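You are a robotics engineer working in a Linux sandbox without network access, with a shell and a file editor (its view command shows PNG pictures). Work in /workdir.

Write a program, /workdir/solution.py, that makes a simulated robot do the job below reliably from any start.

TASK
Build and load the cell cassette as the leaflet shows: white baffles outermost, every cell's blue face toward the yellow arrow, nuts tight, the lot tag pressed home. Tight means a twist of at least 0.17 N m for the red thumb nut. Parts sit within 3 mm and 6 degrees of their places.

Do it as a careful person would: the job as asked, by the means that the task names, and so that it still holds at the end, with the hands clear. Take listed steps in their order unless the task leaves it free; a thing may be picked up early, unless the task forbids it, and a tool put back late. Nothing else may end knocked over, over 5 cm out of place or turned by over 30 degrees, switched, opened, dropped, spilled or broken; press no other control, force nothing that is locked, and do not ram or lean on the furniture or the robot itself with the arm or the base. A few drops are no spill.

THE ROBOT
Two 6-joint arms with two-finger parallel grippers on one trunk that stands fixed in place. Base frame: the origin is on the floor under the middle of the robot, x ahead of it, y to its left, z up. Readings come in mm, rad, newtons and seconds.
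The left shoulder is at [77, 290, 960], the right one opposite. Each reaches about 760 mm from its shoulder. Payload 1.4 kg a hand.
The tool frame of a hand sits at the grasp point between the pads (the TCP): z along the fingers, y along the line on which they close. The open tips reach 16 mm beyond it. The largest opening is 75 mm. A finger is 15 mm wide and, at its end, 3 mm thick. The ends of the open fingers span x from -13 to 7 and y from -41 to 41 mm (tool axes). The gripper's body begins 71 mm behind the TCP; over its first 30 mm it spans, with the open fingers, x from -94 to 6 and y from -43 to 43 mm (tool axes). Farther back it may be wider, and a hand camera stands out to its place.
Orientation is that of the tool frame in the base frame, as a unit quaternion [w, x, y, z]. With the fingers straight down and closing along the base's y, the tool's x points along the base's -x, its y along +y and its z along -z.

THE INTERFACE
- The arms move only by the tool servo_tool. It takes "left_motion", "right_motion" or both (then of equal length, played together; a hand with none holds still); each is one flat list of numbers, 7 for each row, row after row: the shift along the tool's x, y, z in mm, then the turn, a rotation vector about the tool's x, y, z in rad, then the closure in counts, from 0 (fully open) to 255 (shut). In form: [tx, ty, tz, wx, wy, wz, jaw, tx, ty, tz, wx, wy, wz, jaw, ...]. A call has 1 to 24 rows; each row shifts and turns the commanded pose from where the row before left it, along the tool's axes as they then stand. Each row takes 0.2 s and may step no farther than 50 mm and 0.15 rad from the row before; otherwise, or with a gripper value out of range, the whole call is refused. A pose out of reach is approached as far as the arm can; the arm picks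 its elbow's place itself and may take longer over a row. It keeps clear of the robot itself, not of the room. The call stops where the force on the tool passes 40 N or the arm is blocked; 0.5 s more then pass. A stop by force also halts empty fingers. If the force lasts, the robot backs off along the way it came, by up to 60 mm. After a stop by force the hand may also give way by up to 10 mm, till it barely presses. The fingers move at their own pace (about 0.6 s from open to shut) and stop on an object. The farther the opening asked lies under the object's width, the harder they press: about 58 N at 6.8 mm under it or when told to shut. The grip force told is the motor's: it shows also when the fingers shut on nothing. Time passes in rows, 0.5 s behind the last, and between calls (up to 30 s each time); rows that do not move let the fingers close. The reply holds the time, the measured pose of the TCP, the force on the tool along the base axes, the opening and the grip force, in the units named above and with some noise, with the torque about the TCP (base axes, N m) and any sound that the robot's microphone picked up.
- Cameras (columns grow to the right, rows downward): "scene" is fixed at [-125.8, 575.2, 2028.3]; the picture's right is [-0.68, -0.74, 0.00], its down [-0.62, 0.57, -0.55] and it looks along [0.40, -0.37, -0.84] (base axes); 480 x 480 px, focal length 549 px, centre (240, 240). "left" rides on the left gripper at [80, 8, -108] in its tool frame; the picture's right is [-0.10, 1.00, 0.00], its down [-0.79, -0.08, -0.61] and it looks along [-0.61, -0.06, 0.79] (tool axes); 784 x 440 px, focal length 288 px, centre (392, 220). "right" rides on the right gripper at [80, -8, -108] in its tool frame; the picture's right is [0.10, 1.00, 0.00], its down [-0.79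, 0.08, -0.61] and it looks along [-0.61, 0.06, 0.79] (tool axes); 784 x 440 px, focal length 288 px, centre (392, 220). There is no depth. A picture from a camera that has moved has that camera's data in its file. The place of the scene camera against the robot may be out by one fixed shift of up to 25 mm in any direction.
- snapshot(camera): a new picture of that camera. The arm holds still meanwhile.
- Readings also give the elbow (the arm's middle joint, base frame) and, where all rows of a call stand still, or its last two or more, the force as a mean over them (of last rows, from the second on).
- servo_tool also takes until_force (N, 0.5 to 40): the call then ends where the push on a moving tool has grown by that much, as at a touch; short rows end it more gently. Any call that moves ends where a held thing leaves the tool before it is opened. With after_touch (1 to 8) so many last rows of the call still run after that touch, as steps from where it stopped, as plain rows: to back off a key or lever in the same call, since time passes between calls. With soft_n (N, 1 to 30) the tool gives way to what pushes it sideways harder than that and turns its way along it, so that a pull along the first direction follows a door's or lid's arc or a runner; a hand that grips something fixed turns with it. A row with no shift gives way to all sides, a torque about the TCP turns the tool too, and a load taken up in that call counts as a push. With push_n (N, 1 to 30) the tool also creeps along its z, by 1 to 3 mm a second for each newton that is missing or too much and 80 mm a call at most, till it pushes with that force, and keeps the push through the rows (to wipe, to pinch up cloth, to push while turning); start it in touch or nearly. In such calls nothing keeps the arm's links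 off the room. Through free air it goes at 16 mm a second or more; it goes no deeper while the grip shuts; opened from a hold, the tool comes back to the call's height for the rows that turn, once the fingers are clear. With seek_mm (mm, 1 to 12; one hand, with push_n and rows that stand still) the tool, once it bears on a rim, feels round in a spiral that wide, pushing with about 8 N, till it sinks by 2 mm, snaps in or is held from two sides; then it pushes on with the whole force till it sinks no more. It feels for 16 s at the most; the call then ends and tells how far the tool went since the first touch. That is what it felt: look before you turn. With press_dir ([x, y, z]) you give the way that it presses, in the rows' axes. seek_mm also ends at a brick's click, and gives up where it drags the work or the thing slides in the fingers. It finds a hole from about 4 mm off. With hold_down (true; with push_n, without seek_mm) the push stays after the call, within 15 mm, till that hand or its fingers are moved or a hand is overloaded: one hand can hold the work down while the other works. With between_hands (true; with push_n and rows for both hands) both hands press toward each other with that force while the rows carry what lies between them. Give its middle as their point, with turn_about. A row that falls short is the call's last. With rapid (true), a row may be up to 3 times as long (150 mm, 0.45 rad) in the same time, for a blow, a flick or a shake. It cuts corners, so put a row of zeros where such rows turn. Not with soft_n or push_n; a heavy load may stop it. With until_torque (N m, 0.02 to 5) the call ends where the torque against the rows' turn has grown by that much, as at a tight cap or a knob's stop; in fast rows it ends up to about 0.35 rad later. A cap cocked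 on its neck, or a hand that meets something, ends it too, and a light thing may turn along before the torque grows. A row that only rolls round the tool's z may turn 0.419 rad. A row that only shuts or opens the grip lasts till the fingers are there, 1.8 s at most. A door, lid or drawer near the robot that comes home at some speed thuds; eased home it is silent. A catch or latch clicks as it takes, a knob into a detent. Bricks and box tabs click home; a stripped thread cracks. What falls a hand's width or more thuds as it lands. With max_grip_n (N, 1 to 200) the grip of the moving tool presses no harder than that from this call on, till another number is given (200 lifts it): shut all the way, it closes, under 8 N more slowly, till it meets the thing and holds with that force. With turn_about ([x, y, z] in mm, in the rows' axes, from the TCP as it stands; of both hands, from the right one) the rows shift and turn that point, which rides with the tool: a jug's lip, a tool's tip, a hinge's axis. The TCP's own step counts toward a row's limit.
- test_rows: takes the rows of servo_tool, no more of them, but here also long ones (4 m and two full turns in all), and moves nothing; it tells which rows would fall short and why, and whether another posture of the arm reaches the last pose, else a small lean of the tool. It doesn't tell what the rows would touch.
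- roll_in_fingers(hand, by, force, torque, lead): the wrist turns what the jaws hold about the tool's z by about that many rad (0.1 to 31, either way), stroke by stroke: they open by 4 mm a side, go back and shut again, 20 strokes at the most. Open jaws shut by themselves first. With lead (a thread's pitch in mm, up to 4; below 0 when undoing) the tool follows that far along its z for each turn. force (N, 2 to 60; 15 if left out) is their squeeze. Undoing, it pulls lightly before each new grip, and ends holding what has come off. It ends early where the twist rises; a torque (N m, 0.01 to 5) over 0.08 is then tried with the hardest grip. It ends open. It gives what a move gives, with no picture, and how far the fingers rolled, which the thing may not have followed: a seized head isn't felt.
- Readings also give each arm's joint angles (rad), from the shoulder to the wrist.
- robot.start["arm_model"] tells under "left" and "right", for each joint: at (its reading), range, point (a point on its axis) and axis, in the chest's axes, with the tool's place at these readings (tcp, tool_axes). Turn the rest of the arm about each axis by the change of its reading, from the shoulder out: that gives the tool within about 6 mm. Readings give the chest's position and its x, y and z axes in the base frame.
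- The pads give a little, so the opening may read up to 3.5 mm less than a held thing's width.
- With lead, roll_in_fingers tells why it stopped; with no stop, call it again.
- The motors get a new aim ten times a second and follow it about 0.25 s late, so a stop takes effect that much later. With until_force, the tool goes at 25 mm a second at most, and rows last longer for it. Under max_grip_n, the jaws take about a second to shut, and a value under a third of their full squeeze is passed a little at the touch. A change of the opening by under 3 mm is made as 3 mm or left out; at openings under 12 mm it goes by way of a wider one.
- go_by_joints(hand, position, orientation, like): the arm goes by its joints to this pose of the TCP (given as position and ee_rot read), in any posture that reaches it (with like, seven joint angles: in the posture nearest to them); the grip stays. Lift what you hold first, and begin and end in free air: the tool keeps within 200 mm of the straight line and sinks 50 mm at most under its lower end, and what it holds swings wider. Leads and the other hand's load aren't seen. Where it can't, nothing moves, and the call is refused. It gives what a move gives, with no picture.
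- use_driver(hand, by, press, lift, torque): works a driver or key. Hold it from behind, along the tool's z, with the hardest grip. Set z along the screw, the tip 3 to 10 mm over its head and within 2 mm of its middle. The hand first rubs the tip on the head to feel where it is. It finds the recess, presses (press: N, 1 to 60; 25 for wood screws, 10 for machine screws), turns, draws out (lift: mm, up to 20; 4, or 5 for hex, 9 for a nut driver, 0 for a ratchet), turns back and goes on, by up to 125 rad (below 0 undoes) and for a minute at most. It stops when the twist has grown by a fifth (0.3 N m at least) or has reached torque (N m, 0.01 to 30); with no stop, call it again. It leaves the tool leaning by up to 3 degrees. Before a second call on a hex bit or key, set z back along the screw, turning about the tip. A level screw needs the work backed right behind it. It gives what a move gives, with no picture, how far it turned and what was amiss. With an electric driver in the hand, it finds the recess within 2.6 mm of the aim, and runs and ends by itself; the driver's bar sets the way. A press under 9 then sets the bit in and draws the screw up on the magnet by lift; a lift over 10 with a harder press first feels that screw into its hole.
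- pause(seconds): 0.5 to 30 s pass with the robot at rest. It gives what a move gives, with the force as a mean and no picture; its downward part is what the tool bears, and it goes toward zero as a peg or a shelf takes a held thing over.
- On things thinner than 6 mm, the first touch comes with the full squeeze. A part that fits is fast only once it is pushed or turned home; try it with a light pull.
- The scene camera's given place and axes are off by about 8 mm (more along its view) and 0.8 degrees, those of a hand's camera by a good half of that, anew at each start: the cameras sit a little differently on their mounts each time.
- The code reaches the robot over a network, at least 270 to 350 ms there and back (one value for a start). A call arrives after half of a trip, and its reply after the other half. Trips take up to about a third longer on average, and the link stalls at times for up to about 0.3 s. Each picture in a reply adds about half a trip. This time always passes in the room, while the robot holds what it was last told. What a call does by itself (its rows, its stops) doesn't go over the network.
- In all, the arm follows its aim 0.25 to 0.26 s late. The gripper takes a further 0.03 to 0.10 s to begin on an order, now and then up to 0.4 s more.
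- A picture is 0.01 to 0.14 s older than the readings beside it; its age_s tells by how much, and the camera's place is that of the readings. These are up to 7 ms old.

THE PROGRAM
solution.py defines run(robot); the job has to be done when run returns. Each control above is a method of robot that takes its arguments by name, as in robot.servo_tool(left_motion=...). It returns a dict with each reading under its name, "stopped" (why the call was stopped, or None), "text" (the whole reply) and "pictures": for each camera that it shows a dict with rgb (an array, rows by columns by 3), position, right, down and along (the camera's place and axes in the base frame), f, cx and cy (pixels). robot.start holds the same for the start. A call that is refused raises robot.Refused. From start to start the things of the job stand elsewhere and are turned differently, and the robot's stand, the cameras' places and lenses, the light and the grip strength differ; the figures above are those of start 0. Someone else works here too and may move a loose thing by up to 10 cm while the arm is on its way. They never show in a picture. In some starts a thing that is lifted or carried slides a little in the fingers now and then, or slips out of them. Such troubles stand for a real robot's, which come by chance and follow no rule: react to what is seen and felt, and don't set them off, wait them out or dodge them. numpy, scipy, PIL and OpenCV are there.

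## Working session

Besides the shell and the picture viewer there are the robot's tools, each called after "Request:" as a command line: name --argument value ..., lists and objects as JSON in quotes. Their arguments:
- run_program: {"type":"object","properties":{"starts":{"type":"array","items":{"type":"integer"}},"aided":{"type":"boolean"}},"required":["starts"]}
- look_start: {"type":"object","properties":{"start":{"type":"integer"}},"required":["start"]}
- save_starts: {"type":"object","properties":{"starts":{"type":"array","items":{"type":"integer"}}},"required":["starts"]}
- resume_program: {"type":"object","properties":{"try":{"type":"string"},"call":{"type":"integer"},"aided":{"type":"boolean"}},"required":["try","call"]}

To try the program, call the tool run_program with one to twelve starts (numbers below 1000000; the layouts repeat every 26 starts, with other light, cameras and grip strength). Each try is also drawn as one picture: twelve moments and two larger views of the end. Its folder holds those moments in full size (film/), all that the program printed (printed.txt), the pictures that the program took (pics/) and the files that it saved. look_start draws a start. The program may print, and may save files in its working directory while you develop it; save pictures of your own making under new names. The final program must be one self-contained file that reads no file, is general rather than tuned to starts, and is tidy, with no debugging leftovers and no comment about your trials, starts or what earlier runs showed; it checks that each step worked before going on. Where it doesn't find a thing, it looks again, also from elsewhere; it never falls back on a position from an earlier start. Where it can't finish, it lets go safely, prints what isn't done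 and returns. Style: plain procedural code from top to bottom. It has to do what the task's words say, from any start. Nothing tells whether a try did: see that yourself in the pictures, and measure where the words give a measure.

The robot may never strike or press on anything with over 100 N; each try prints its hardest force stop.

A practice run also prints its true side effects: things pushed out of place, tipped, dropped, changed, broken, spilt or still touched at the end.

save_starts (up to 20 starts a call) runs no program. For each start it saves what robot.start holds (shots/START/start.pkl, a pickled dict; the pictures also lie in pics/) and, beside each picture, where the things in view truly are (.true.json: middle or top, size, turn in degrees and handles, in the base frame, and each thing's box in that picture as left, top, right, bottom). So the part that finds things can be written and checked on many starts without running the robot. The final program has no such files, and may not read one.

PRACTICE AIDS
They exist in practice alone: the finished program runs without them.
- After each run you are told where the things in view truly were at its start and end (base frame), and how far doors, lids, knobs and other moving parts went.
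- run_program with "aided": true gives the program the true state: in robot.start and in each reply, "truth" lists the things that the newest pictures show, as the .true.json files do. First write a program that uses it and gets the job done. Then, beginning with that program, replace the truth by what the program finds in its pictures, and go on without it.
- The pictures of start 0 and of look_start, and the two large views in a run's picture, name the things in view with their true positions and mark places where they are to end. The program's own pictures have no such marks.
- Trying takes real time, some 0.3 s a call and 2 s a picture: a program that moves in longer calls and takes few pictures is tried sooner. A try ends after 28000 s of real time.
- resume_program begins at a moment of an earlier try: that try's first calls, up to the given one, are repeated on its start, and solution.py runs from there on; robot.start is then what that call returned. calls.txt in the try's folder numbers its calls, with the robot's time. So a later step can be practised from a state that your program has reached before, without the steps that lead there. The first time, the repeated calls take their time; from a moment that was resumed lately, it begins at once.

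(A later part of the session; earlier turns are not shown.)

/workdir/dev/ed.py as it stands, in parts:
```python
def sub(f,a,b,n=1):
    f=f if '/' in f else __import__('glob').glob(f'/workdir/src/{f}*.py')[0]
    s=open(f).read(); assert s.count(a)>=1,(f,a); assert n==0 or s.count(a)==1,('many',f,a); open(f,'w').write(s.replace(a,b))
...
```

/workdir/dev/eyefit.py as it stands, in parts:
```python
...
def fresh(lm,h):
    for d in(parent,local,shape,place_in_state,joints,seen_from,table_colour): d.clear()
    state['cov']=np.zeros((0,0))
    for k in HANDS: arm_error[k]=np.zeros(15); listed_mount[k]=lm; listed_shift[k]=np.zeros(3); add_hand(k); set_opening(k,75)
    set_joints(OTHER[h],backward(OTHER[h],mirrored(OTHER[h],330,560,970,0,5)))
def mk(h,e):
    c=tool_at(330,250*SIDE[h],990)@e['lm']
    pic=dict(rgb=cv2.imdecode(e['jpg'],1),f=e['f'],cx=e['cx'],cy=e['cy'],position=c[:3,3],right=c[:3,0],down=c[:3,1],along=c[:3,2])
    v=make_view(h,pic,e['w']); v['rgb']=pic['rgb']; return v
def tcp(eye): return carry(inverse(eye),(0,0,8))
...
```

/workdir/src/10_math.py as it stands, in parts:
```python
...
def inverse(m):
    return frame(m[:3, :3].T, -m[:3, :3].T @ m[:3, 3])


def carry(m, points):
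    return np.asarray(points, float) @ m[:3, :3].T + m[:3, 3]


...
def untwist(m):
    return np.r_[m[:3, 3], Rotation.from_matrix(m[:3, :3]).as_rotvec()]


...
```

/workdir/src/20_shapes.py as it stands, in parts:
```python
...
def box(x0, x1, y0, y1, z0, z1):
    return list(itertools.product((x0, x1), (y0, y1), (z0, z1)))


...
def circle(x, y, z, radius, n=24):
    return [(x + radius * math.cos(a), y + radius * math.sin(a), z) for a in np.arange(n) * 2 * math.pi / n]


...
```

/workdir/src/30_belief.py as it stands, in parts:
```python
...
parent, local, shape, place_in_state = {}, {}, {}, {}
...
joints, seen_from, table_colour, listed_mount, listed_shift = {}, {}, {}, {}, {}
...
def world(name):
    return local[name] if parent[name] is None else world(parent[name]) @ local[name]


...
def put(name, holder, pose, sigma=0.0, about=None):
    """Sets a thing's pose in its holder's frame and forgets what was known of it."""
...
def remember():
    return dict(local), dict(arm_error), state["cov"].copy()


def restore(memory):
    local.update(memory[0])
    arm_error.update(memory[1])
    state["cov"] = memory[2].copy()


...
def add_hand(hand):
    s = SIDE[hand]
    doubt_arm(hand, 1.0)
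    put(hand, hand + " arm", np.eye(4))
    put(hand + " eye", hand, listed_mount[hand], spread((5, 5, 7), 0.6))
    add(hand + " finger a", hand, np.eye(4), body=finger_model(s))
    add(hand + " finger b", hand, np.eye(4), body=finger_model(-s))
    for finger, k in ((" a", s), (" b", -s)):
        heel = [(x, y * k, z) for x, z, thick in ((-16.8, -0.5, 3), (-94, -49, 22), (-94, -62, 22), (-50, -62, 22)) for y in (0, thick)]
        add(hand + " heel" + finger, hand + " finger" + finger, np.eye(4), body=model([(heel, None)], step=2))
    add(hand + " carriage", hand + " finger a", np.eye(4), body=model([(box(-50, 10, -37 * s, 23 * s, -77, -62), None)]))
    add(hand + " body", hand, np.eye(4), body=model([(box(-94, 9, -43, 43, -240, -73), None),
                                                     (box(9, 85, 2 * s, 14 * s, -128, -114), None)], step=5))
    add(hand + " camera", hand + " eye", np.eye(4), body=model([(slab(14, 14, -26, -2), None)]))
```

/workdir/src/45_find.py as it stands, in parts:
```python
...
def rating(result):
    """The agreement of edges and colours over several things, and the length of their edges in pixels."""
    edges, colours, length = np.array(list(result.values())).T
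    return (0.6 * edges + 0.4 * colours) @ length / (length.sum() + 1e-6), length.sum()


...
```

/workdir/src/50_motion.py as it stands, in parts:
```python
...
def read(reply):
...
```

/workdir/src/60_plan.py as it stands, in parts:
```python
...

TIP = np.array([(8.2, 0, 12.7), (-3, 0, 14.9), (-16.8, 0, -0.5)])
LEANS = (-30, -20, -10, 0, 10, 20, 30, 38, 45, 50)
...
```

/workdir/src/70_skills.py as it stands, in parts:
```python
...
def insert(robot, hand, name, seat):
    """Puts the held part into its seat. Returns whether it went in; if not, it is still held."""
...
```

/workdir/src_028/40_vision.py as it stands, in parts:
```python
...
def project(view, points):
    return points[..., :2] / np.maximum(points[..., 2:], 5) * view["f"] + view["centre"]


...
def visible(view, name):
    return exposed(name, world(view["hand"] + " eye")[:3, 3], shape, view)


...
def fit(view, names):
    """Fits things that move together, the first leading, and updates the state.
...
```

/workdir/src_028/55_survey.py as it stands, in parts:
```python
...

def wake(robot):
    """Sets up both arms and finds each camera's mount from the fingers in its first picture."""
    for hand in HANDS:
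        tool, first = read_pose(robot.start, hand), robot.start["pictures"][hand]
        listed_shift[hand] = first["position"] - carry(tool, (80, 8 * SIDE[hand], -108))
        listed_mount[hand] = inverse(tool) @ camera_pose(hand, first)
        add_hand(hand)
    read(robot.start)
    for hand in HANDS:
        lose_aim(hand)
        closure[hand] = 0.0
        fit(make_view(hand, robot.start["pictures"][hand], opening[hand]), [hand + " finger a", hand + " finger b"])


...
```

```bash
cd /workdir && cat src/75_arrange.py src/80_job.py
```

```text
# ---------------------------------------------------------------- making room and bringing things into reach

HANDLES = {
    "base": handling(10, 22, grasps(itertools.product((-77, -33, -11, 11, 33, 77), (-40, 40)), 12, (0, 180))),
    "rack": handling(10, 22, grasps(itertools.product((-77, -33, 11, 55), (-45.5, 45.5)), 13, (0, 180))
                     + grasps(itertools.product((-103, -101.5), (-45.5, 45.5)), 11, (0,), (45, 48, 51))),
    "end plate": handling(12, 22, grasps(ALONG_PLATE, 50, (90, -90))),
}
STICKS = {name: handling(HANDLING[name]["width"], 22, grasps([(-96, 0)], 3, (0,), LEANS[4:]) + grasps([(96, 0)], 3, (180,), LEANS[4:]))
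          for name in ("bar", "comb")}
UNDERSIDE = np.array([(95, 0, -110, 1), (-94, 0, -49, 1), (-94, 0, -240, 1)]).T


def stop_over(robot, name, avoid=(), onward=True):
    """Moves a small part to a better spot on the table, if there is a way. Returns whether there was."""
    for how in ways_to_take(name):
        way = plan_stopover(name, how, avoid, onward)
        if way:
            note("STOPOVER", name, way[0], way[2][:2, 3])
            pick(robot, way[0], name, way[1], how)
            set_down(robot, way[0], way[2])
            return True
    return False


def nearness(name, poses):
    """For many poses of a part: the joints' leeway at its handiest grasp, below zero beyond reach."""
    return np.max([ease(hand, poses[:, None] @ HANDLING[kind(name)]["grasps"]).max(1) for hand in HANDS], 0)


def random_pull(name, hand):
    """A pull at a part, roughly toward the shoulder: the poses of a slanted stick's tip at both ends, and the part's way."""
    lying = world(name) @ inverse(LYING.get(kind(name), np.eye(4)))
    half = max(0, shape[name]["high"][0] - 24)
    lever = lying[:2, 0] * rng.uniform(-half, half)
    course = math.atan2(*((60, 300 * SIDE[hand]) - lying[:2, 3] - lever)[::-1]) + rng.normal(0, 0.5)
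    if half:
        course = heading(lying) + math.copysign(rng.uniform(1.1, 2.0), math.sin(course - heading(lying)))
    along, slant = np.array([math.cos(course), math.sin(course)]), rng.uniform(0.3, 0.65)
    run_up, length = 20 + 15 / math.tan(slant), rng.uniform(30, 110)
    start = shift(*lying[:2, 3] + lever - run_up * along, TABLE + 2.5) @ turn(Z, course + math.pi) @ turn(Y, slant)
    square = np.array([-lever[1], lever[0]])
    spin = square @ along / (lever @ lever + half ** 2 / 3 + 20)
    moves = np.outer(np.linspace(0, length, 6), np.r_[along - spin * square, spin]) + (*lying[:2, 3], heading(lying))
    return start, shift(*along * (length + 12)) @ start, level_poses(*moves.T) @ inverse(lying) @ world(name)


def plan_rake(name):
    """The pull with the bar or a comb that brings a part best into reach, or None.

    Returns the stick, the hand, the grasp, the stick's poses at both ends of the pull and the part's new pose.
    """
    options, found = [], []
    sticks = list(held.values()) or [other for other in lying_about(name) if kind(other) in STICKS and other not in astray]
    for hand in HANDS:
        starts, ends, ways = map(np.array, zip(*(random_pull(name, hand) for _ in range(500))))
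        gain = nearness(name, np.r_[world(name)[None], ways[:, -1]]).clip(None, 0.4)
        for stick in sticks:
            how = as_held(stick, STICKS[kind(stick)])
            for hold in how["grasps"][open_grasps(stick, how)[hand] > 0]:
                body = shift(-shape[stick]["high"][0]) @ turn(Z, math.pi * (hold[0, 3] > 0))
                spare = np.minimum(ease(hand, starts @ body @ hold, 25), ease(hand, ends @ body @ hold, 25))
                options += [(strain(spare[k]) / 12 + gain[0] - gain[k + 1], stick, hand, hold, starts[k] @ body, ends[k] @ body, ways[k])
                            for k in np.flatnonzero((spare > 0.03) & (gain[1:] > min(gain[0] + 0.03, 0.39)))]
    for _, stick, hand, hold, start, end, way in sorted(options, key=lambda option: option[0])[:1500]:
        gaps = apart(footprint(name, way)[:, None],
                     np.array([footprint(other, world(other)) for other in lying_about(name) if other != stick]))
        room = room_for(hand, name, stick)
        if (gaps >= np.minimum(gaps[0], 14)).all() and all(
                gap(carry(shift(z=4) @ pose, shape[stick]["skin"]), room) > 6 and has_room(hand, pose @ hold, 25, room)
                for pose in [start] + between(start, end, 4)):
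            found.append((stick, hand, hold, start, end, way[-1]))
            with supposing(name, way[-1], [stick]):
                if graspable(name):
                    return found[-1]
            if len(found) > 20:
                break
    return found[0] if found else None


def rake(robot, name):
    """Pulls a part that lies beyond all grasps nearer with the bar or a comb. Returns whether there was a way."""
    if plan_rake(name):
        inspect(robot, name)
    for pulls in range(5):
        way = None if name in astray or graspable(name) else plan_rake(name)
        if way is None:
            break
        stick, hand, hold, start, end, goal = way
        note("RAKE", name, stick, hand, start[:3, 3], start[:3, 0], end[:2, 3], goal[:2, 3])
        if hand not in held:
            pick(robot, hand, stick, hold, STICKS[kind(stick)])
        travel(robot, hand, ABOVE @ start @ inverse(local[stick]))
        check_hold(robot, hand)
        arrive(robot, hand, shift(z=14) @ start @ inverse(local[stick]), 1.5, 2)
        put(name, None, goal)
        astray.add(name)
        for pose in (start, end, ABOVE @ end):
            slide(robot, hand, pose @ inverse(local[stick]), 6)
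        inspect(robot, name, 110)
        note("RAKED", name, name in astray, world(name)[:2, 3])
    empty_hands(robot)
    return pulls > 0


def prospect(name, poses):
    """For many poses of the base or the rack: how scarce the grasps would be for all the work that is left."""
    def placed(part):
        return (poses @ inverse(world(name)) if root(part) == name else np.eye(4)[None]) @ world(part)

    total = np.zeros(len(poses))
    for step in STEPS:
        parts = [part for part in step if part not in done]
        if parts:
            how, places = HANDLING[kind(parts[0])], seats(parts[0])
            places = places[:, :1] if kind(parts[0]) == "nut" else places
            goals = placed("base")[:, None, None, None] @ places[:, :, None] @ how["grasps"]
            weights, share = np.exp(-how["costs"] / 2) / np.exp(-how["costs"] / 2).sum(), 0.002
            for hand in HANDS:
                ends = ((ease(hand, goals, how["entry"] + 6) > 0.05) & ((goals[..., 2, :] @ UNDERSIDE).min(-1) > TABLE + 4)).any(2)
                starts = [ease(hand, placed(part)[:, None] @ how["grasps"], how["lift"]) > 0.05 for part in parts]
                starts = np.stack(np.broadcast_arrays(*starts), 1) | (parts[0] in SMALL)
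                share = share + (starts * weights) @ np.swapaxes(ends, 1, 2)
            total = total - np.log(share).mean((1, 2)) - np.log(share.max(2).min(1))
    return total


def courses(name, count, centre, scatter):
    """Random straight ways of a thing to places round the pose centre that only small parts obstruct.

    Returns the poses along each way and, for each small part, which ways it obstructs.
    """
    now = np.r_[world(name)[:2, 3], heading(world(name))]
    steps = np.r_[centre[:2, 3] - now[:2], wrap(heading(centre) - now[2])] \
        + rng.normal(size=(20 * count, 3)) * scatter * rng.uniform(0.2, 1, (20 * count, 1))
    ways = level_poses(*np.moveaxis(now + steps[:, None] * np.linspace(0, 1, 7)[:, None], -1, 0))
    patches, blocked = footprint(name, ways), {}
    free = on_safe_table(patches[:, -1], 10)
    for other in lying_about(name):
        gaps = apart(patches, footprint(other, world(other)))
        hit = gaps.min(1) < min(12, gaps[0, 0] - 0.5)
        if other in SMALL:
            blocked[other] = hit | (gaps[:, -1] < min(26, gaps[0, 0] - 0.5))
        else:
            free &= ~hit
    keep = np.flatnonzero(free)[:count]
    return ways[keep], {other: hit[keep] for other, hit in blocked.items()}


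def best_handle(name, way, starts):
    """By what, with which hand and with which grasp the base or the rack can be slid along a way, or None."""
    options = [(*found[:3], part) for part in starts for found in [plan(
        part, HANDLES[kind(part)], starts[part], way[-1:] @ inverse(world(name)) @ world(part), 22, name)] if found]
    if options:
        _, hand, hold, part = min(options, key=lambda option: option[0])
        return part, hand, hold
    return None


def best_course(name, ways, blocked, costs, limit, todo=()):
    """The cheapest way under a limit for which a hand has a handle; one that frees the parts todo is much cheaper.

    Returns the cost and, if there is one, the way with the parts to set aside, the handle, the hand and the grasp.
    """
    handles = [name] + [part for part in mounted if kind(part) == "end plate" and name == "base"]
    starts = {part: open_grasps(part, HANDLES[kind(part)]) for part in handles}
    movable = {other: hit.any() and graspable(other) for other, hit in blocked.items()}
    costs, best = costs + sum(blocked.values()), (limit, None)
    for k in np.argsort(costs)[:120]:
        blockers = [other for other in blocked if blocked[other][k]]
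        if costs[k] - 6 * bool(todo) < best[0] and all(movable[other] for other in blockers):
            with supposing(name, ways[k, -1], blockers):
                cost = costs[k] - 6 * (bool(todo) and workable(todo))
            handle = cost < best[0] and best_handle(name, ways[k], starts)
            if handle:
                note("course", name, costs[k], cost, ways[k, -1, :2, 3], heading(ways[k, -1]) / DEG, blockers, handle[:2])
                best = cost, (ways[k], blockers, *handle)
    return best


def workable(todo):
    """Whether one of these parts can be mounted or fastened as things stand, if need be by way of a stopover."""
    if todo[0] in mounted:
        return bool(plan_press() if todo[0] == "tag" else best_stroke(world(todo[0]))[0])
    how, places = HANDLING[kind(todo[0])], seats(todo[0]).reshape(-1, 4, 4)
    for name in todo:
        start = {hand: np.maximum(ease(hand, world(name) @ how["grasps"], how["lift"]), name in SMALL) for hand in HANDS}
        if plan_mounting(name, start, places):
            if plan_mounting(name, open_grasps(name, how), places):
                return True
            if name in SMALL and any(plan_stopover(name, way) for way in ways_to_take(name)):
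                return True
    return False


def plan_drag(todo):
    """The shift of the base or the rack that helps the work most, if possible one that frees these parts."""
    best = -0.3, None
    for name in ["base"] + ["rack"] * (parent[todo[0]] == "rack"):
        pose = world(name)
        ways, blocked = courses(name, 300, shift(-30) @ pose, (60, 70, 0.9 if name == "base" else 0.35))
        if len(ways):
            far = np.array([stride(pose, goal) for goal in ways[:, -1]])
            costs = prospect(name, ways[:, -1]) - prospect(name, pose[None]) + far / (150 if name == "base" else 40)
            found = best_course(name, ways, blocked, costs, best[0], todo)
            best = found if found[1] else best
    return best[1]


def drag(robot, way, blockers, handle, hand, hold):
    """Slides the base or the rack along a way, leading the soft joints by the force and torque that it takes."""
    name, how = root(handle), HANDLES[kind(handle)]
    for other in blockers:
        if not stop_over(robot, other, list(footprint(name, way, 14)), False):
            raise LookupError("no place for " + other)
    park(robot, OTHER[hand])
    grip(robot, hand, handle, hold, how)
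    rider, pull, limit = inverse(world(name)) @ world(hand), np.zeros(3), np.array([15, 15, 1200])
    steps = between(world(name), way[-1], int(stride(world(name), way[-1]) / 10) + 1)
    for k, pose in enumerate(steps + steps[-1:] * 5):
        tool = pose @ rider
        follow(robot, hand, [joints_for(hand, tool) + wind_up(hand, (*pull[:2], 0), (0, 0, pull[2]))], 12)
        miss = np.r_[(tool - world(hand))[:2, 3], heading(tool @ inverse(world(hand)))]
        note("drag", name, miss * (1, 1, 57), pull, offset(hand, tool)[2:5] * (1, 57, 57))
        if norm(miss[:2]) > 45 or (k >= len(steps) - 1 and norm(miss * (1, 1, 150)) < 4):
            break
        pull = (pull + miss * (0.18, 0.18, 4000)).clip(-limit, limit)
    bear(robot, hand)
    pose = world(hand) @ inverse(rider)
    put(name, None, on_table(*pose[:2, 3], heading(pose)))
    loosen_on_table(name, 5, 3)
    set_jaws(robot, hand, how["jaws"])
    back_off(robot, hand)
    if not (look(robot, hand, name)[name] or inspect(robot, name)):
        astray.add(name)
    note("DRAGGED", name, offset(name, way[-1]) * (1, 1, 1, 57, 57, 57), offset(name, pose) * (1, 1, 1, 57, 57, 57))


def return_rack(robot):
    """Slides the rack back to where it stood, if it had to be moved far."""
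    miss = offset("rack", state["rack"])
    if norm(miss[:2]) > 35 or abs(miss[5]) > 20 * DEG:
        ways, blocked = courses("rack", 200, state["rack"], (15, 15, 0.15))
        costs = np.array([stride(goal, state["rack"]) / 20 for goal in ways[:, -1]])
        course = best_course("rack", ways, blocked, costs, np.inf)[1]
        if course:
            drag(robot, *course)


def fetch_early(robot, name):
    """Moves a small part that the finished cassette would cut off to where it can be taken later."""
    for _ in range(4):
        if parent[name] is not None or name in astray or graspable(name, built=True):
            return
        if not stop_over(robot, name, onward=False) and (graspable(name) or not rake(robot, name)):
            return


def make_way(robot, todo):
    """Does one thing toward making a part of this step workable."""
    loose = [name for name in todo if parent[name] is None]
    if any(stop_over(robot, name) for name in loose):
        return
    for name, other in itertools.product(loose, SMALL):
        if parent[other] is None and other != name and not graspable(name):
            with supposing(name, world(name), [other]):
                frees = graspable(name)
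            if frees and stop_over(robot, other, [footprint(name, world(name), 40)], False):
                return
    if any(rake(robot, name) for name in loose if not graspable(name)):
        return
    course = plan_drag(todo)
    if course is None:
        raise RuntimeError("no way to mount " + todo[0])
    drag(robot, *course)


# ---------------------------------------------------------------- the job

def put_away(robot, hand):
    """Puts a held part back into the slot that it came from, or down on the table."""
    name = held[hand]
    if name in home and ease(hand, world(home[name][0]) @ home[name][1] @ inverse(local[name]), 45) > 0:
        holder, pose = home[name]
        travel(robot, hand, shift(z=45) @ world(holder) @ pose @ inverse(local[name]))
        for z in (30, 26):
            check_hold(robot, hand, holder)
            arrive(robot, hand, shift(z=z) @ world(holder) @ pose @ inverse(local[name]), 0.8, 3)
        lower(robot, hand, name, inverse(world("base")) @ world(holder) @ pose)
        release(robot, hand, holder, pose)
    else:
        way = plan_stopover(name, as_held(name, HANDLING[kind(name)]), onward=False)
        set_down(robot, hand, way[2] if way else on_table(*world(name)[:2, 3], heading(world(name))))


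def empty_hands(robot):
    for hand in list(held):
        put_away(robot, hand)


def transfer(robot, name, hand, hold, seat):
    """Takes a part to its seat, and counts it as mounted once it is seen there."""
    note("TRANSFER", name, hand, seat[:3, 3], (world(name) @ hold)[:3, 2])
    if hand not in held:
        pick(robot, hand, name, hold, HANDLING[kind(name)])
    if not insert(robot, hand, name, seat):
        put_away(robot, hand)
    elif release(robot, hand, "base", shift(z=max(0, height(name, seat))) @ seat):
        if not in_seat(name, seat):
            look_from_side(robot, hand, name)
        if in_seat(name, seat):
            mounted[name] = seat
            if not HANDLING[kind(name)]["depth"]:
                put(name, "base", seat @ shift(*misses(name, seat).mean(0)[:2]), spread((0.4, 0.4, 0.15), 0.3))


def fasten(robot, name):
    """Presses the tag home or tightens a nut. Returns whether the part is finished."""
    if name == "tag":
        return press_home(robot)
    return kind(name) != "nut" or tighten(robot, name, *best_stroke(world(name)))


def seek(robot, name):
    """Looks for a thing that has gone, first round its last place and then all over the table."""
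    inspect(robot, name, 130, 2)
    for hand, lookout in itertools.product(sorted(HANDS, key=lambda h: -SIDE[h] * world(name)[1, 3]), LOOKOUTS):
        if name in astray:
            travel(robot, hand, near_lookout(hand, lookout, 1))
            look(robot, hand)


def recover(robot):
    """After a mishap: gives up what has slipped out, opens hands that carry nothing, and lifts the low ones."""
    for hand in HANDS:
        if hand in held and is_empty(hand):
            name = held.pop(hand)
            put(name, None, on_table(*world(name)[:2, 3], 0) @ LYING.get(kind(name), np.eye(4)))
            astray.add(name)
        if world(hand)[2, 3] < TABLE + (190 if hand in held else 110):
            if hand not in held and closure[hand] == counts(0):
                set_jaws(robot, hand, opening[hand] + 14)
            rise = max([z for z in range(10, 101, 10) if ease(hand, shift(z=z) @ world(hand)) > 0], default=10)
            slide(robot, hand, shift(z=rise) @ world(hand))


def advance(robot, todo):
    """Does the next piece of work on the parts that a step of the leaflet still needs."""
    lost = astray & {"base", *map(root, todo)}
    seated = [name for name in todo if name in mounted]
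    if set(held.values()) - set(todo):
        empty_hands(robot)
    elif lost:
        seek(robot, lost.pop())
    elif seated and not held:
        if (kind(seated[0]) == "nut" or seated == ["tag"] and not state["snapped"]) and not workable(seated):
            make_way(robot, seated)
        elif fasten(robot, seated[0]):
            done.add(seated[0])
    else:
        if todo == ["tag"] and not held:
            examine(robot, "tag")
        way = choose(list(held.values()) or todo)
        if way:
            transfer(robot, *way)
        elif held:
            empty_hands(robot)
        else:
            make_way(robot, todo)


def attempt(robot, action, *arguments):
    try:
        action(robot, *arguments)
    except LookupError as trouble:
        print("Trying again:", trouble)
        note("TROUBLE", trouble)
        with contextlib.suppress(LookupError):
            recover(robot)


def work(robot):
    wake(robot)
    survey(robot)
    checkpoint("survey")
    for step in STEPS:
        for name in SMALL * (step == STEPS[1]):
            attempt(robot, fetch_early, name)
            attempt(robot, empty_hands)
        for _ in range(3 * (step == ["bar"])):
            attempt(robot, return_rack)
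            attempt(robot, empty_hands)
        for _ in range(3 * len(step) + 8):
            todo = [name for name in step if name not in done]
            if todo:
                attempt(robot, advance, todo)
                checkpoint(todo[0])
        if not done.issuperset(step):
            raise RuntimeError("too many attempts")


def run(robot):
    try:
        work(robot)
    except (RuntimeError, LookupError) as trouble:
        print("Giving up:", trouble)
    for hand in HANDS:
        with contextlib.suppress(LookupError):
            if hand in held:
                put_away(robot, hand)
            park(robot, hand)
    missing = [name for step in STEPS for name in step if name not in done]
    print("Not done: " + ", ".join(missing) if missing else "The cassette is built and loaded.")
```

```bash
cd /workdir && cat dev/eyefit.py; cat /tmp/sum.py; cat dev/ed.py; cat dev/hooks.py; cat build.py; cat exp/nut.py
```

```text
exec(open('/workdir/dev/st.py').read())
np.set_printoptions(precision=1,suppress=True,linewidth=220)
D=pickle.load(open('dev/eyes.pkl','rb'))
def fresh(lm,h):
    for d in(parent,local,shape,place_in_state,joints,seen_from,table_colour): d.clear()
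    state['cov']=np.zeros((0,0))
    for k in HANDS: arm_error[k]=np.zeros(15); listed_mount[k]=lm; listed_shift[k]=np.zeros(3); add_hand(k); set_opening(k,75)
    set_joints(OTHER[h],backward(OTHER[h],mirrored(OTHER[h],330,560,970,0,5)))
def mk(h,e):
    c=tool_at(330,250*SIDE[h],990)@e['lm']
    pic=dict(rgb=cv2.imdecode(e['jpg'],1),f=e['f'],cx=e['cx'],cy=e['cy'],position=c[:3,3],right=c[:3,0],down=c[:3,1],along=c[:3,2])
    v=make_view(h,pic,e['w']); v['rgb']=pic['rgb']; return v
def tcp(eye): return carry(inverse(eye),(0,0,8))
if __name__=='__main__':
  R={}
  for (run,h),L in list(D.items())[int(sys.argv[1])::2]:
    fresh(L[0]['lm'],h); m0=remember(); rows=[]
    for e in L:
        restore(m0); v=mk(h,e); m1=remember(); best=(0,None)
        for k in range(3):
            restore(m1); r=rating(fit(v,[h+' finger a',h+' finger b']))
            if r[0]>best[0]: best=r[0],local[h+' eye']
        rows.append((e['cl'],best[0],*tcp(best[1]))); e['fit']=best[1]
    rows=np.array(rows); med=np.median(rows[:,2:],0); R[run,h]=rows,[e['fit'] for e in L]
    print(run[-9:],h[0],'wake',tcp(L[1]['eye'])-med,'end',tcp(L[-1]['eye'])-med,'first',rows[0,2:]-med,'sd',rows[:,2:].std(0),'q',rows[:,1].mean().round(2),flush=True)
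  pickle.dump(R,open(f'/tmp/eye{sys.argv[1]}.pkl','wb'))
import pickle,numpy as np
np.set_printoptions(precision=2,suppress=True)
for i in (0,1):
    R=pickle.load(open(f'/tmp/eye{i}.pkl','rb'))
    for hh in ('left','right'):
      A=[np.c_[r[:,:2],r[:,2:]-np.median(r[:,2:],0)] for (run,h),(r,_) in R.items() if h==hh]
      if A:
        A=np.concatenate(A)
        for c in range(5): a=A[A[:,0]==c]; print(hh,c,len(a),np.median(a[:,1:],0),a[:,2:].std(0)) if len(a) else 0
def sub(f,a,b,n=1):
    f=f if '/' in f else __import__('glob').glob(f'/workdir/src/{f}*.py')[0]
    s=open(f).read(); assert s.count(a)>=1,(f,a); assert n==0 or s.count(a)==1,('many',f,a); open(f,'w').write(s.replace(a,b))
def func(f,name,new):
    """replace a whole top-level function"""
    import re,glob
    f=glob.glob(f'/workdir/src/{f}*.py')[0]; s=open(f).read()
    m=re.search(r'^def '+name+r'\(.*?(?=\n\n\n|\n?\Z)',s,re.S|re.M); assert m,(f,name)
    s=s[:m.start()]+new.strip('\n')+s[m.end():] if new else s[:m.start()]+s[m.end()+3:]
    open(f,'w').write(s)


# DEV
import pickle, time, os
_t0=time.time(); _last=[0]; CAP=3600; STEPCAP=700
_log=open('log.txt','w'); _n=[0]; _calls=[0]
np.set_printoptions(precision=2,suppress=True,linewidth=200)
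def note(*a):
    print(_calls[0],state.get('reply',{}).get('time_s'),*[round(float(x),2) if isinstance(x,(float,np.floating)) else x for x in a],file=_log,flush=True)
_EXTRA=('mounted','astray','done','home')
_DICTS=('parent','local','place_in_state','arm_error','joints','seen_from','table_colour','listed_mount','listed_shift','aim','meant','taut','droop','closure','opening','held')
def _dump():
    g=globals(); d={k:dict(g[k]) for k in _DICTS}; d['shape']=list(shape)
    d['state']={k:(v if k!='reply' else {a:b for a,b in v.items() if a not in('pictures','arm_model')}) for k,v in state.items() if k not in('view','truth')}
    for k in _EXTRA: d[k]=g[k]
    return d
def _load(d):
    g=globals()
    if 'left body' not in shape:
        listed_mount.update(d['listed_mount'])
        for h in HANDS: add_hand(h)
    keep={n:(parent[n],local[n]) for n in shape if n not in d['parent'] and kind(n) not in MODELS}
    for k in _DICTS: g[k].clear(); g[k].update(d.get(k,{h:np.zeros(3) for h in HANDS}))
    for n in list(shape):
        if n not in d['shape'] and n not in keep: del shape[n]
    for n in d['shape']:
        if n not in shape: shape[n]=MODELS[kind(n)]
    state.clear(); state['snapped']=False; state['leaflet']=place_leaflet(np.float64(d.get('leaflet',[])).reshape(-1,2)); state.update(d['state']); spoilt.clear()
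    for n in keep: put(n,*keep[n])
    for k in g.get('_EXTRA',()):
        g[k].clear(); (g[k].extend if isinstance(g[k],list) else g[k].update)(d.get(k,()))
def checkpoint(label):
    note('CHECKPOINT',label,'wall',int(time.time()-_t0),'cpu',int(time.process_time())); _last[0]=state['reply']['time_s']; pickle.dump(_dump(),open(f'cp_{_calls[0]:04d}_{label.replace(" ","")}.pkl','wb'))
_mv=make_view
def make_view(hand,pic,width):
    import gzip
    d=_dump(); d['pic']={k:v for k,v in pic.items() if k!='rgb'}; d['args']=(hand,width)
    if _calls[0] not in _n:
        with gzip.open(f'st_{_calls[0]:04d}_{hand}.gz','wb',1) as f: pickle.dump(d,f)
    _n.append(_calls[0])
    v=_mv(hand,pic,width); v['rgb']=pic['rgb']; v['call']=_calls[0]; return v
_TN={'cell':'solar','baffle':'baffle','end plate':'end plate','comb':'comb','bar':'bar','nut':'nut','tag':'tag'}
def _truth():
    T=state.get('truth') or []
    if isinstance(T,dict): T=T.get('things') or sum([v if isinstance(v,list) else [] for v in T.values()],[])
    b=[t for t in T if t['name']=='cassette base']
    if b: state['tb']=b[0]
    if 'tb' not in state or 'base' not in shape: return
    b=state['tb']; B=on_table(*b['centre'][:2],b['yaw']*DEG)@shift(13)
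    for n in shape:
        if kind(n) in _TN and (parent[n] in HANDS or parent[n]=='base' and n not in done):
            me=carry(inverse(world('base')),middle(n)); c=[(carry(inverse(B),t['centre']),t) for t in T if _TN[kind(n)] in t['name']]
            if c:
                p,t=min(c,key=lambda c:norm(c[0]-me))
                if norm(p[:2])<200 and norm(p-me)<40: note('   TRUE',n,p.round(1),'err',(me-p).round(1),'tilt',t.get('tilt'))
def trace(view,label=''):
    try: _truth()
    except Exception as e: note('truth?',repr(e))
    im=cv2.resize(view['rgb'],None,fx=2,fy=2,interpolation=cv2.INTER_CUBIC); im=(255*(im/max(1,np.percentile(view['rgb'],99.5))).clip(0,1)**.7).astype(np.uint8)
    for i,n in enumerate(n for n in shape if n.split()[0] not in HANDS):
        uv=project(view,carry(inverse(world(view['hand']+' eye'))@world(n),visible(view,n)['at']))
        for u,v in uv: cv2.circle(im,(int(((u+.5)*2-.5)*16),int(((v+.5)*2-.5)*16)),14,[(255,0,0),(0,255,0),(255,0,255)][i%3],-1,cv2.LINE_AA,4)
    im=im[::-1,::-1,::-1].copy(); cv2.putText(im,f"{view['call']} {view['hand']} {label}",(8,30),0,1,(0,255,255),2)
    cv2.imwrite(f"ov_{view['call']:04d}.jpg",im,[cv2.IMWRITE_JPEG_QUALITY,85])
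class _R:
    def __init__(s,r): s.r=r; s.start=r.start; s.Refused=r.Refused
    def __getattr__(s,k):
        def f(**kw):
            o=getattr(s.r,k)(**kw); _calls[0]+=1
            if o.get('time_s',0)>min(CAP,_last[0]+STEPCAP): raise SystemError('dev cap')
            if o.get('truth'): state['truth']=o['truth']
            extra=[l for l in o['text'].split('\n') if 'reach' in l or l and not l.startswith(('left','right','chest','time_s','truth','stops so far'))]
            if extra and k!='snapshot': note('TEXT',k,' | '.join(extra)[:400])
            return o
        return f
"""build.py [exp.py] [state file to embed for resume_program]"""
import glob,sys,gzip,base64,pickle
src=''.join(open(f).read() for f in sorted(glob.glob('src/*.py')))
src+=open('dev/hooks.py').read()
for a in sys.argv[1:]:
    if a.endswith('.py'): src+='\n'+open(a).read()
    else:
        raw=(gzip.open if a.endswith('.gz') else open)(a,'rb').read(); n=int(a.split('/')[-1].split('_')[1])
        src+=f'\nimport base64,zlib\n_load(pickle.loads(zlib.decompress(base64.b64decode({base64.b64encode(__import__("zlib").compress(raw))!r})))); _calls[0]={n}\n'
        src+='wake=survey=lambda robot: None\n'
src+='''
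_run=run
def run(robot):
    import traceback
    try: _run(_R(robot))
    except Exception: print(traceback.format_exc()[-60:]); note(traceback.format_exc())
'''
compile(src,'solution.py','exec'); open('solution.py','w').write(src)
STEPS[:]=[STEPS[1],STEPS[5],STEPS[6]]; CAP=1900
def fetch_early(robot,name): pass
def _nut(name):
    T=state.get('truth') or []
    if isinstance(T,dict): T=T.get('things') or sum([v if isinstance(v,list) else [] for v in T.values()],[])
    c=[t for t in T if 'nut' in t['name'] and norm(np.array(t['centre'])-middle(name))<40]
    if not c: return None
    if not state.get('shown'): state['shown']=1; note('NUTTRUTH',c[0])
    return c[0]['yaw'],c[0]['centre'][2]
def _ramp(robot,hand,name,leads,grip_n):
    set_jaws(robot, hand, 0, max_grip_n=grip_n); h0=world(hand); heard.clear()
    for lead in leads:
        for k in range(4):
            bear(robot, hand, torque=(0, 0, -lead))
            m=state['reply'][hand+'_moment'][2]
            if k%2: robot.snapshot(camera=hand)
            note('RAMP',lead,'hand',heading(h0@inverse(world(hand)))/DEG,'M',m,'open',opening[hand],state['reply'][hand+'_gripper_force'],_nut(name) if k%2 else '',heard)
        if heard or opening[hand]<21 or heading(h0@inverse(world(hand)))>1.6: break
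    bear(robot,hand); set_jaws(robot,hand,39); robot.snapshot(camera=hand); note('RAMP end',_nut(name))
    return heard or m>0.7
def tighten(robot, name, hand, holds):
    seat, jaws = mounted[name], HANDLING["nut"]["jaws"]
    def tools(z):
        return world("base") @ shift(z=height(name, seat) + z) @ seat @ holds
    lean=math.acos(-holds[0][2,2])/DEG
    builtin = lean<1 and (name=='nut 1')==(int(robot.start['left_position'][0]*10)%2==0)
    note('TIGHTEN',name,hand,len(holds),lean,builtin)
    park(robot, OTHER[hand]); closure[hand] = counts(jaws)
    k0=len(holds)//2 if builtin else 0
    travel(robot, hand, ABOVE @ tools(0)[k0]); look(robot, hand, name); slide(robot, hand, tools(0)[k0], 7)
    if builtin:
        for i in range(3):
            loosen(name, spread((0.05, 0.05, 2), 0.05)); look(robot, hand, name); arrive(robot, hand, tools(0)[k0], 1, 2)
            r=robot.roll_in_fingers(hand=hand,by=31,force=15,torque=0.25,lead=1.0); read(r); lose_aim(hand)
            closure[hand] = counts(jaws); set_jaws(robot,hand,jaws)
            robot.snapshot(camera=hand); note('ROLLED',_nut(name),offset(hand,tools(0)[k0])*(1,1,1,57,57,57))
            if 'twist' in r['text'] and i>0 or height(name,seat)<1.2: break
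    else:
      for i in range(1400 // len(holds)):
        loosen(name, spread((0.05, 0.05, 0.5), 0.05))
        look(robot, hand, name); y0=_nut(name)
        if norm(offset(hand, tools(0)[0])[:3]) > 1.5:
            arrive(robot, hand, tools(0)[0], 1.5, 2)
        set_jaws(robot, hand, 0, max_grip_n=9)
        o=opening[hand]; n=len(holds) if height(name,seat)>1.9 else 9
        with contextlib.suppress(LookupError):
            follow(robot, hand, joints_for(hand, tools(0)[:n]), 40)
        m=state["reply"][hand + "_moment"][2]
        note("stroke", n*5-5, y0, height(name, seat), o, opening[hand], offset(hand, tools(0)[n-1])*(1,1,1,57,57,57), m)
        walked=opening[hand]<22
        set_jaws(robot, hand, jaws)
        stop = np.argmin([stride(tool, world(hand)) for tool in tools(0)])
        follow(robot, hand, joints_for(hand, tools(0)[stop::-1]), 40)
        learn_droop(hand, 0.5)
        if height(name,seat)<2.2 and (m>0.12 or walked): break
    for leads,g in (((200,300,400),60),((400,500,600),200),((600,750,900),200),((1000,1300,1600),200)):
        loosen(name, spread((0.05, 0.05, 0.5), 0.05)); look(robot, hand, name); arrive(robot, hand, tools(0)[0], 1, 2)
        note('RAMP start',height(name,seat),_nut(name))
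        stop=_ramp(robot,hand,name,leads,g)
        k = np.argmin([stride(tool, world(hand)) for tool in tools(0)])
        follow(robot, hand, joints_for(hand, tools(0)[k::-1]), 40)
        if stop: break
    back_off(robot, hand)
    return True
```

View /workdir/start0/pics/000_scene.png

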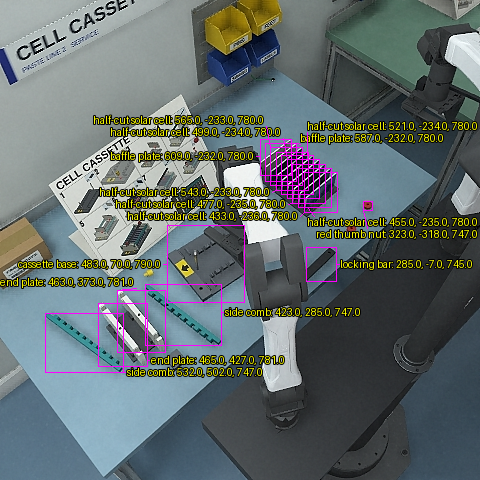

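```bash
cd /workdir && export OMP_NUM_THREADS=1 OPENBLAS_NUM_THREADS=1 && cat > /tmp/e1.py <<'EOF'
import sys; sys.path.insert(0,'/workdir/dev')
from ed import *
sub('60','TIP = np.array([(8.2, 0, 12.7), (-3, 0, 14.9), (-16.8, 0, -0.5)])','TIP = np.array([(7.3, 0, 14.6), (-3.9, 0, 15), (-16.7, 0, 0.3)])')
sub('30','((-16.8, -0.5, 3), (-94, -49, 22), (-94, -62, 22), (-50, -62, 22))','((-44, -27, 12), (-94, -52, 22), (-94, -66, 22), (-50, -66, 22))')
sub('30','box(-50, 10, -37 * s, 23 * s, -77, -62)','box(-50, 10, -37 * s, 23 * s, -77, -66)')
EOF
python /tmp/e1.py; cat dev/st.py; python - <<'EOF'
import pickle
D=pickle.load(open('/workdir/dev/eyes.pkl','rb'))
print(len(D)); 
for k,L in list(D.items())[:3]: print(k,[(e['cl'],round(e['w'],1)) for e in L], L[0].keys())
V,M=pickle.load(open('/workdir/dev/fing2.pkl','rb')); print(len(M), list(M)[:4])
EOF
```

```text
import glob,pickle,gzip,sys,time,os,json
_src=''.join(open(f).read() for f in sorted(glob.glob('/workdir/src/*.py')))
exec(compile(_src,'src','exec'))
_h=open('/workdir/dev/hooks.py').read()
exec(_h[_h.index('_EXTRA'):_h.index('def checkpoint')]); exec(open('/workdir/dev/lib.py').read().split('\n',2)[2])
def cp(run,label):
    _load(pickle.load(open(sorted(glob.glob(f'/workdir/runs/{run}/cp_*_{label}.pkl'))[-1],'rb')))
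    state.setdefault('rack',world('rack'))
    if 'table' not in state:
        c=np.concatenate([footprint(n,world(n)) for n in THINGS]); state['table']=c.min(0),c.max(0)
_J={}
def rgb_of(run,pic):
    if run not in _J: _J[run]=[(f,json.load(open(f))) for f in sorted(glob.glob(f'/workdir/runs/{run}/pics/*t.json'))]
    f=min(_J[run],key=lambda fj:norm(np.array(fj[1]['position'])-pic['position'])+100*norm(np.array(fj[1]['along'])-pic['along']))[0]
    return cv2.imread(f[:-4]+'png')[...,::-1].copy()
def st(run,call):
    f=glob.glob(f'/workdir/runs/{run}/st_{call:04d}_*.gz')[0]; d=pickle.load(gzip.open(f)); _load(d); h,w=d['args']
    pic=dict(d['pic']); pic['rgb']=rgb_of(run,pic); v=make_view(h,pic,w); v['rgb']=pic['rgb']; return v
def where(n):
    m=world(n)@inverse(LYING.get(kind(n),np.eye(4))); return (*m[:2,3].round().astype(int).tolist(),round(heading(m)/DEG))
40
('028_start1', 'left') [(4, 75.0), (0, 0.0), (0, 0.0), (0, 0.0), (2, 31.0), (2, 31.7), (2, 31.9), (1, 16.9), (1, 17.5), (1, 17.5)] dict_keys(['w', 'cl', 'f', 'cx', 'cy', 'eye', 'lm', 'jpg'])
('028_start1', 'right') [(4, 75.0), (0, 0.0), (0, 0.0), (0, 0.0), (2, 31.9), (2, 31.9), (2, 23.8), (1, 16.9), (1, 17.7), (1, 17.7), (3, 35.7), (3, 38.8), (3, 39.0)] dict_keys(['w', 'cl', 'f', 'cx', 'cy', 'eye', 'lm', 'jpg'])
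('028_start11', 'left') [(4, 75.0), (0, 0.0), (0, 0.0), (0, 0.0), (3, 38.0), (3, 35.7), (3, 36.1), (2, 31.0), (2, 26.0), (2, 31.9), (1, 16.9), (1, 17.5), (1, 17.5)] dict_keys(['w', 'cl', 'f', 'cx', 'cy', 'eye', 'lm', 'jpg'])
28 [(1, 'left'), (1, 'right'), (11, 'left'), (11, 'right')]
```

```bash
cd /workdir && export OMP_NUM_THREADS=1 OPENBLAS_NUM_THREADS=1 && cat > /tmp/e2.py <<'EOF'
import sys; sys.path.insert(0,'/workdir/dev')
from ed import *
sub('55','''def wake(robot):''','''def fit_fingers(view):
    """Finds a camera's mount from the open fingers in its picture: the best of several fits."""
    start, results = remember(), []
    for _ in range(5):
        restore(start)
        results.append((rating(fit(view, [view["hand"] + " finger a", view["hand"] + " finger b"]))[0], remember()))
    restore(max(results, key=lambda result: result[0])[1])
    note("fingers", view["hand"], [round(r[0], 2) for r in results], untwist(inverse(listed_mount[view["hand"]]) @ local[view["hand"] + " eye"]) * (1, 1, 1, 57, 57, 57))


def wake(robot):''')
EOF
python /tmp/e2.py; cat > dev/waketest.py <<'EOF'
import sys; A=sys.argv; sys.argv=['x']; __name__='x'
exec(open('/workdir/dev/eyefit.py').read())
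V,M=pickle.load(open('dev/fing2.pkl','rb'))
def note(*a): pass
out=[]
for (run,h),L in list(D.items())[int(A[1])::2]:
    k=(int(run.split('start')[1]),h)
    if k not in M or not run.startswith('028') and any(r.startswith('028') and r.endswith('start%d'%k[0]) for r,_ in D): continue
    fresh(L[0]['lm'],h); row=[]
    ref=M[k]
    seq=[L[0]]+[e for c in (1,3,2) for e in [x for x in L if x['cl']==c][:1]]
    for e in seq:
        v=mk(h,e); t=time.time(); fit_fingers(v); row.append(tcp(local[h+' eye'])-tcp(ref))
    print(k,[e['w'] for e in seq],*row,untwist(inverse(ref)@local[h+' eye'])[3:]*57,round(time.time()-t,1),flush=True)
EOF
(python dev/waketest.py 0 > /tmp/w0.txt 2>&1 &) ; python dev/waketest.py 1 > /tmp/w1.txt 2>&1; sleep 5; cat /tmp/w0.txt /tmp/w1.txt
```

```text
(1, 'left') [75.0, 16.9, 31.0] [-0.   0.1  0. ] [-0.   0.1  0. ] [0.  0.1 0. ] [ 0. -0.  0.] 0.1
(11, 'left') [75.0, 16.9, 38.0, 31.0] [-0.1 -0.   0.2] [-0.  -0.   0.2] [-0.   0.   0.2] [-0.   0.   0.2] [ 0.1 -0.   0. ] 0.1
(13, 'left') [75.0, 39.0, 31.0] [-0.   0.1 -0.2] [ 0.   0.1 -0.1] [-0.   0.1 -0.1] [0.1 0.  0. ] 0.1
(14, 'left') [75.0, 35.8, 31.9] [-0.   0.   0.1] [0.  0.1 0.1] [0.  0.1 0.1] [ 0.1  0.  -0. ] 0.2
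(20, 'left') [75.0, 17.0, 38.0, 31.0] [-1.8  4.1 -5.3] [-1.3  3.7 -3.9] [-1.1  3.3 -3. ] [-1.1  3.3 -2.8] [ 0.6  0.3 -0.5] 0.2
(21, 'left') [75.0, 36.0, 31.0] [ 0.   0.1 -0.1] [-0.   0.  -0.1] [ 0.  0. -0.] [ 0. -0.  0.] 0.1
(22, 'left') [75.0, 36.0, 30.9] [-0.1  0.   0.1] [0.  0.1 0.1] [0.  0.  0.1] [ 0.  0. -0.] 0.1
(23, 'left') [75.0, 36.0, 30.9] [-0. -0.  0.] [-0.   0.   0.1] [-0.   0.   0.1] [ 0.1  0.  -0. ] 0.1
(24, 'left') [75.0, 36.0, 31.0] [-0.  -0.1  0.2] [ 0.  -0.   0.2] [ 0.  -0.   0.1] [ 0.  -0.1  0. ] 0.1
(25, 'left') [75.0, 17.1, 31.1] [-0.  -0.   0.1] [ 0.  -0.1  0.1] [ 0.  -0.   0.2] [ 0.1 -0.  -0. ] 0.1
(5, 'left') [75.0, 14.0, 35.7, 30.9] [-0.   0.   0.1] [-0.  0.  0.] [-0.   0.   0.1] [-0.   0.   0.1] [0.1 0.  0. ] 0.1
(8, 'left') [75.0, 36.0, 23.6] [ 0.   0.1 -0.1] [ 0.   0.1 -0.1] [ 0.   0.1 -0. ] [ 0.1  0.  -0. ] 0.1
(0, 'left') [75.0, 14.0, 35.8, 26.0] [-0.1  0.  -0. ] [-0.   0.1 -0. ] [-0.   0.2 -0. ] [-0.   0.2 -0. ] [ 0.1 -0.   0. ] 0.1
(3, 'left') [75.0, 35.6, 25.9] [ 0.  -0.1  0.3] [ 0.  -0.1  0.3] [-0.  -0.2  0.3] [0. 0. 0.] 0.1
(1, 'right') [75.0, 16.9, 35.7, 31.9] [-0.   0.1  0. ] [-0.   0.1  0.1] [-0.   0.1  0. ] [-0.  0.  0.] [ 0.1 -0.   0. ] 0.1
(11, 'right') [75.0, 16.5, 39.0, 31.9] [0.  0.  0.1] [ 0.  -0.   0.1] [0.  0.  0.1] [0.  0.  0.1] [ 0.1  0.  -0. ] 0.1
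(13, 'right') [75.0, 39.5, 31.0] [-0.   0.1 -0.1] [ 0.   0.1 -0.1] [ 0.   0.1 -0.1] [ 0.1 -0.1 -0. ] 0.1
(14, 'right') [75.0, 17.0, 38.9, 31.0] [-0.  -0.   0.1] [-0.  -0.   0.1] [-0.  -0.   0.1] [-0.  -0.   0.1] [ 0. -0.  0.] 0.1
(20, 'right') [75.0, 16.6, 39.0, 23.5] [-0.   0.2 -0.1] [ 0.   0.2 -0.1] [ 0.   0.2 -0.1] [ 0.   0.1 -0.1] [ 0.1 -0.  -0. ] 0.1
(21, 'right') [75.0, 39.1] [ 0.1  1.1 -2.7] [ 0.1  1.1 -2.7] [ 0.1 -1.   0.1] 0.1
(22, 'right') [75.0] [ 0.6  0.6 -8.2] [-0.4 -0.2  0.3] 0.8
(23, 'right') [75.0, 17.0] [ 0.   0.2 -0.2] [-0.   0.2 -0.1] [ 0.1 -0.1  0. ] 0.2
(24, 'right') [75.0, 16.9] [ 0.1  0.2 -0.4] [ 0.1  0.2 -0.4] [-0.  -0.  -0.1] 0.1
(25, 'right') [75.0, 17.1] [ 0.  0. -0.] [ 0.   0.1 -0.1] [ 0. -0. -0.] 0.1
(5, 'right') [75.0, 16.9, 39.1] [ 0.   0.1 -0.1] [-0.   0.1 -0.1] [-0.   0.1 -0.1] [ 0.1 -0.1  0. ] 0.1
(8, 'right') [75.0, 30.9] [ 0.   0.1 -0. ] [ 0.   0.1 -0. ] [ 0.1  0.  -0. ] 0.1
(0, 'right') [75.0, 39.0] [ 0.4  1.1 -3.3] [ 0.4  1.1 -3.3] [ 0.  -1.3  0.1] 0.1
(3, 'right') [75.0, 39.1] [-1.8  1.2 -5. ] [-1.6  1.1 -4.7] [-0.1 -1.   0.4] 0.2
```

```bash
cd /workdir && export OMP_NUM_THREADS=1 OPENBLAS_NUM_THREADS=1 && cat dev/lib.py | head -40; cat > /tmp/t.py <<'EOF'
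import sys; sys.argv=['x']; __name__='x'
exec(open('/workdir/dev/eyefit.py').read())
V,M=pickle.load(open('dev/fing2.pkl','rb'))
def note(*a): print(*a)
ims=[]
for run,h in (('028_start20','left'),('028_start21','right'),('028_start22','right'),('029_start0','right'),('029_start3','right')):
    L=D[run,h]; k=(int(run.split('start')[1]),h); ref=M[k]
    fresh(L[0]['lm'],h); v=mk(h,L[0]); m=remember(); fit_fingers(v)
    def draw():
        im=cv2.resize(v['rgb'],None,fx=1,fy=1); im=(255*(im/255)**.55).astype(np.uint8)
        for n in (h+' finger a',h+' finger b'):
            for u,w in project(v,carry(inverse(world(h+' eye'))@world(n),visible(v,n)['at'])): cv2.circle(im,(int(u*16),int(w*16)),8,(255,0,0),-1,cv2.LINE_AA,4)
        return im[180:,80:-80]
    a=draw(); restore(m); put(h+' eye',h,ref,0.01); print('  ref',rating(fit(v,[h+' finger a',h+' finger b'])),untwist(inverse(L[0]['lm'])@ref)*(1,1,1,57,57,57)); b=draw()
    ims.append(np.hstack([a,b]))
cv2.imwrite('v/a.png',np.vstack(ims)[...,::-1])
EOF
python /tmp/t.py
```

```text
import pickle,sys,time,glob,json,os
for _f in sorted(glob.glob('/workdir/src/[1-4]*.py')): exec(compile(open(_f).read(),_f,'exec'))
np.set_printoptions(precision=2,suppress=True,linewidth=170)
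def overlay(view,rgb,names,scale=2):
    im=cv2.resize(rgb,None,fx=scale,fy=scale,interpolation=cv2.INTER_CUBIC); im=(255*(im/max(1,np.percentile(rgb,99.5))).clip(0,1)**.7).astype(np.uint8)
    for i,n in enumerate(names):
        uv=project(view,carry(inverse(world(view['hand']+' eye'))@world(n),visible(view,n)['at']))
        for u,v in uv: cv2.circle(im,(int(((u+.5)*scale-.5)*16),int(((v+.5)*scale-.5)*16)),int(8*scale),[(255,0,0),(0,255,0),(255,0,255)][i%3],-1,cv2.LINE_AA,4)
    return im[::-1,::-1].copy()
def sheet(ims,out,cols=1):
    ims=list(ims)
    while len(ims)%cols: ims.append(ims[0]*0)
    cv2.imwrite(out,np.vstack([np.hstack(ims[i:i+cols]) for i in range(0,len(ims),cols)])[...,::-1])
def reset(st):
    for d in(parent,local,shape,place_in_state,joints,seen_from,table_colour): d.clear()
    state['cov']=np.zeros((0,0)); leaflet.clear()
    for h in HANDS: arm_error[h]=np.zeros(15)
    import types; wake(types.SimpleNamespace(start=st))
def start(k): return pickle.load(open(f'/workdir/shots/{k%26}/start.pkl','rb'))
PAL=np.array([(70,70,70),(255,255,255),(0,200,150),(255,0,0),(255,255,0),(0,0,255),(150,200,230)],np.uint8)
def maskpic(v):
    im=np.zeros(v['image'].shape,np.uint8)
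    for i in(0,6,1,5,2,3,4): im[v['maps'][8+i]==0]=PAL[i]
    return im[::-1,::-1]
VERB=0
def note(*a):
    if VERB: print(*[round(float(x),2) if isinstance(x,(float,np.floating)) else x for x in a])
def trace(*a): pass
def checkpoint(*a): pass
fingers left [np.float64(0.46), np.float64(0.47), np.float64(0.47), np.float64(0.47), np.float64(0.46)] [-0.   1.  -0.2  0.3 -0.1 -0.2]
  ref (np.float64(0.0), np.float64(0.0)) [-3.2  4.4 -5.5  0.   0.4 -0.2]
fingers right [np.float64(0.82), np.float64(0.82), np.float64(0.82), np.float64(0.82), np.float64(0.82)] [-0.5  0.1 10.9  0.3 -0.2 -0.1]
  ref (np.float64(0.7151985678574395), np.float64(838.4731019357737)) [-2.4  0.8  8.2  0.1  0.7 -0.2]
fingers right [np.float64(0.47), np.float64(0.47), np.float64(0.47), np.float64(0.48), np.float64(0.47)] [-0.  -0.4 -0.1 -0.1  0.   0.1]
  ref (np.float64(0.0), np.float64(0.0)) [-0.   1.5 -8.1  0.4  0.2 -0.3]
fingers right [np.float64(0.85), np.float64(0.84), np.float64(0.86), np.float64(0.86), np.float64(0.84)] [ 3.2  0.3  7.6  0.2 -0.1 -0.2]
  ref (np.float64(0.7378748654836936), np.float64(803.1061964609366)) [ 1.   1.4  4.3  0.1  1.  -0.2]
fingers right [np.float64(0.56), np.float64(0.57), np.float64(0.58), np.float64(0.57), np.float64(0.57)] [ 0.2 -0.2 -0.1 -0.2 -0.1  0.2]
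  ref (np.float64(0.5907107951706673), np.float64(718.4069822037493)) [-4.5  1.8 -4.9  0.1  1.1 -0.5]
```

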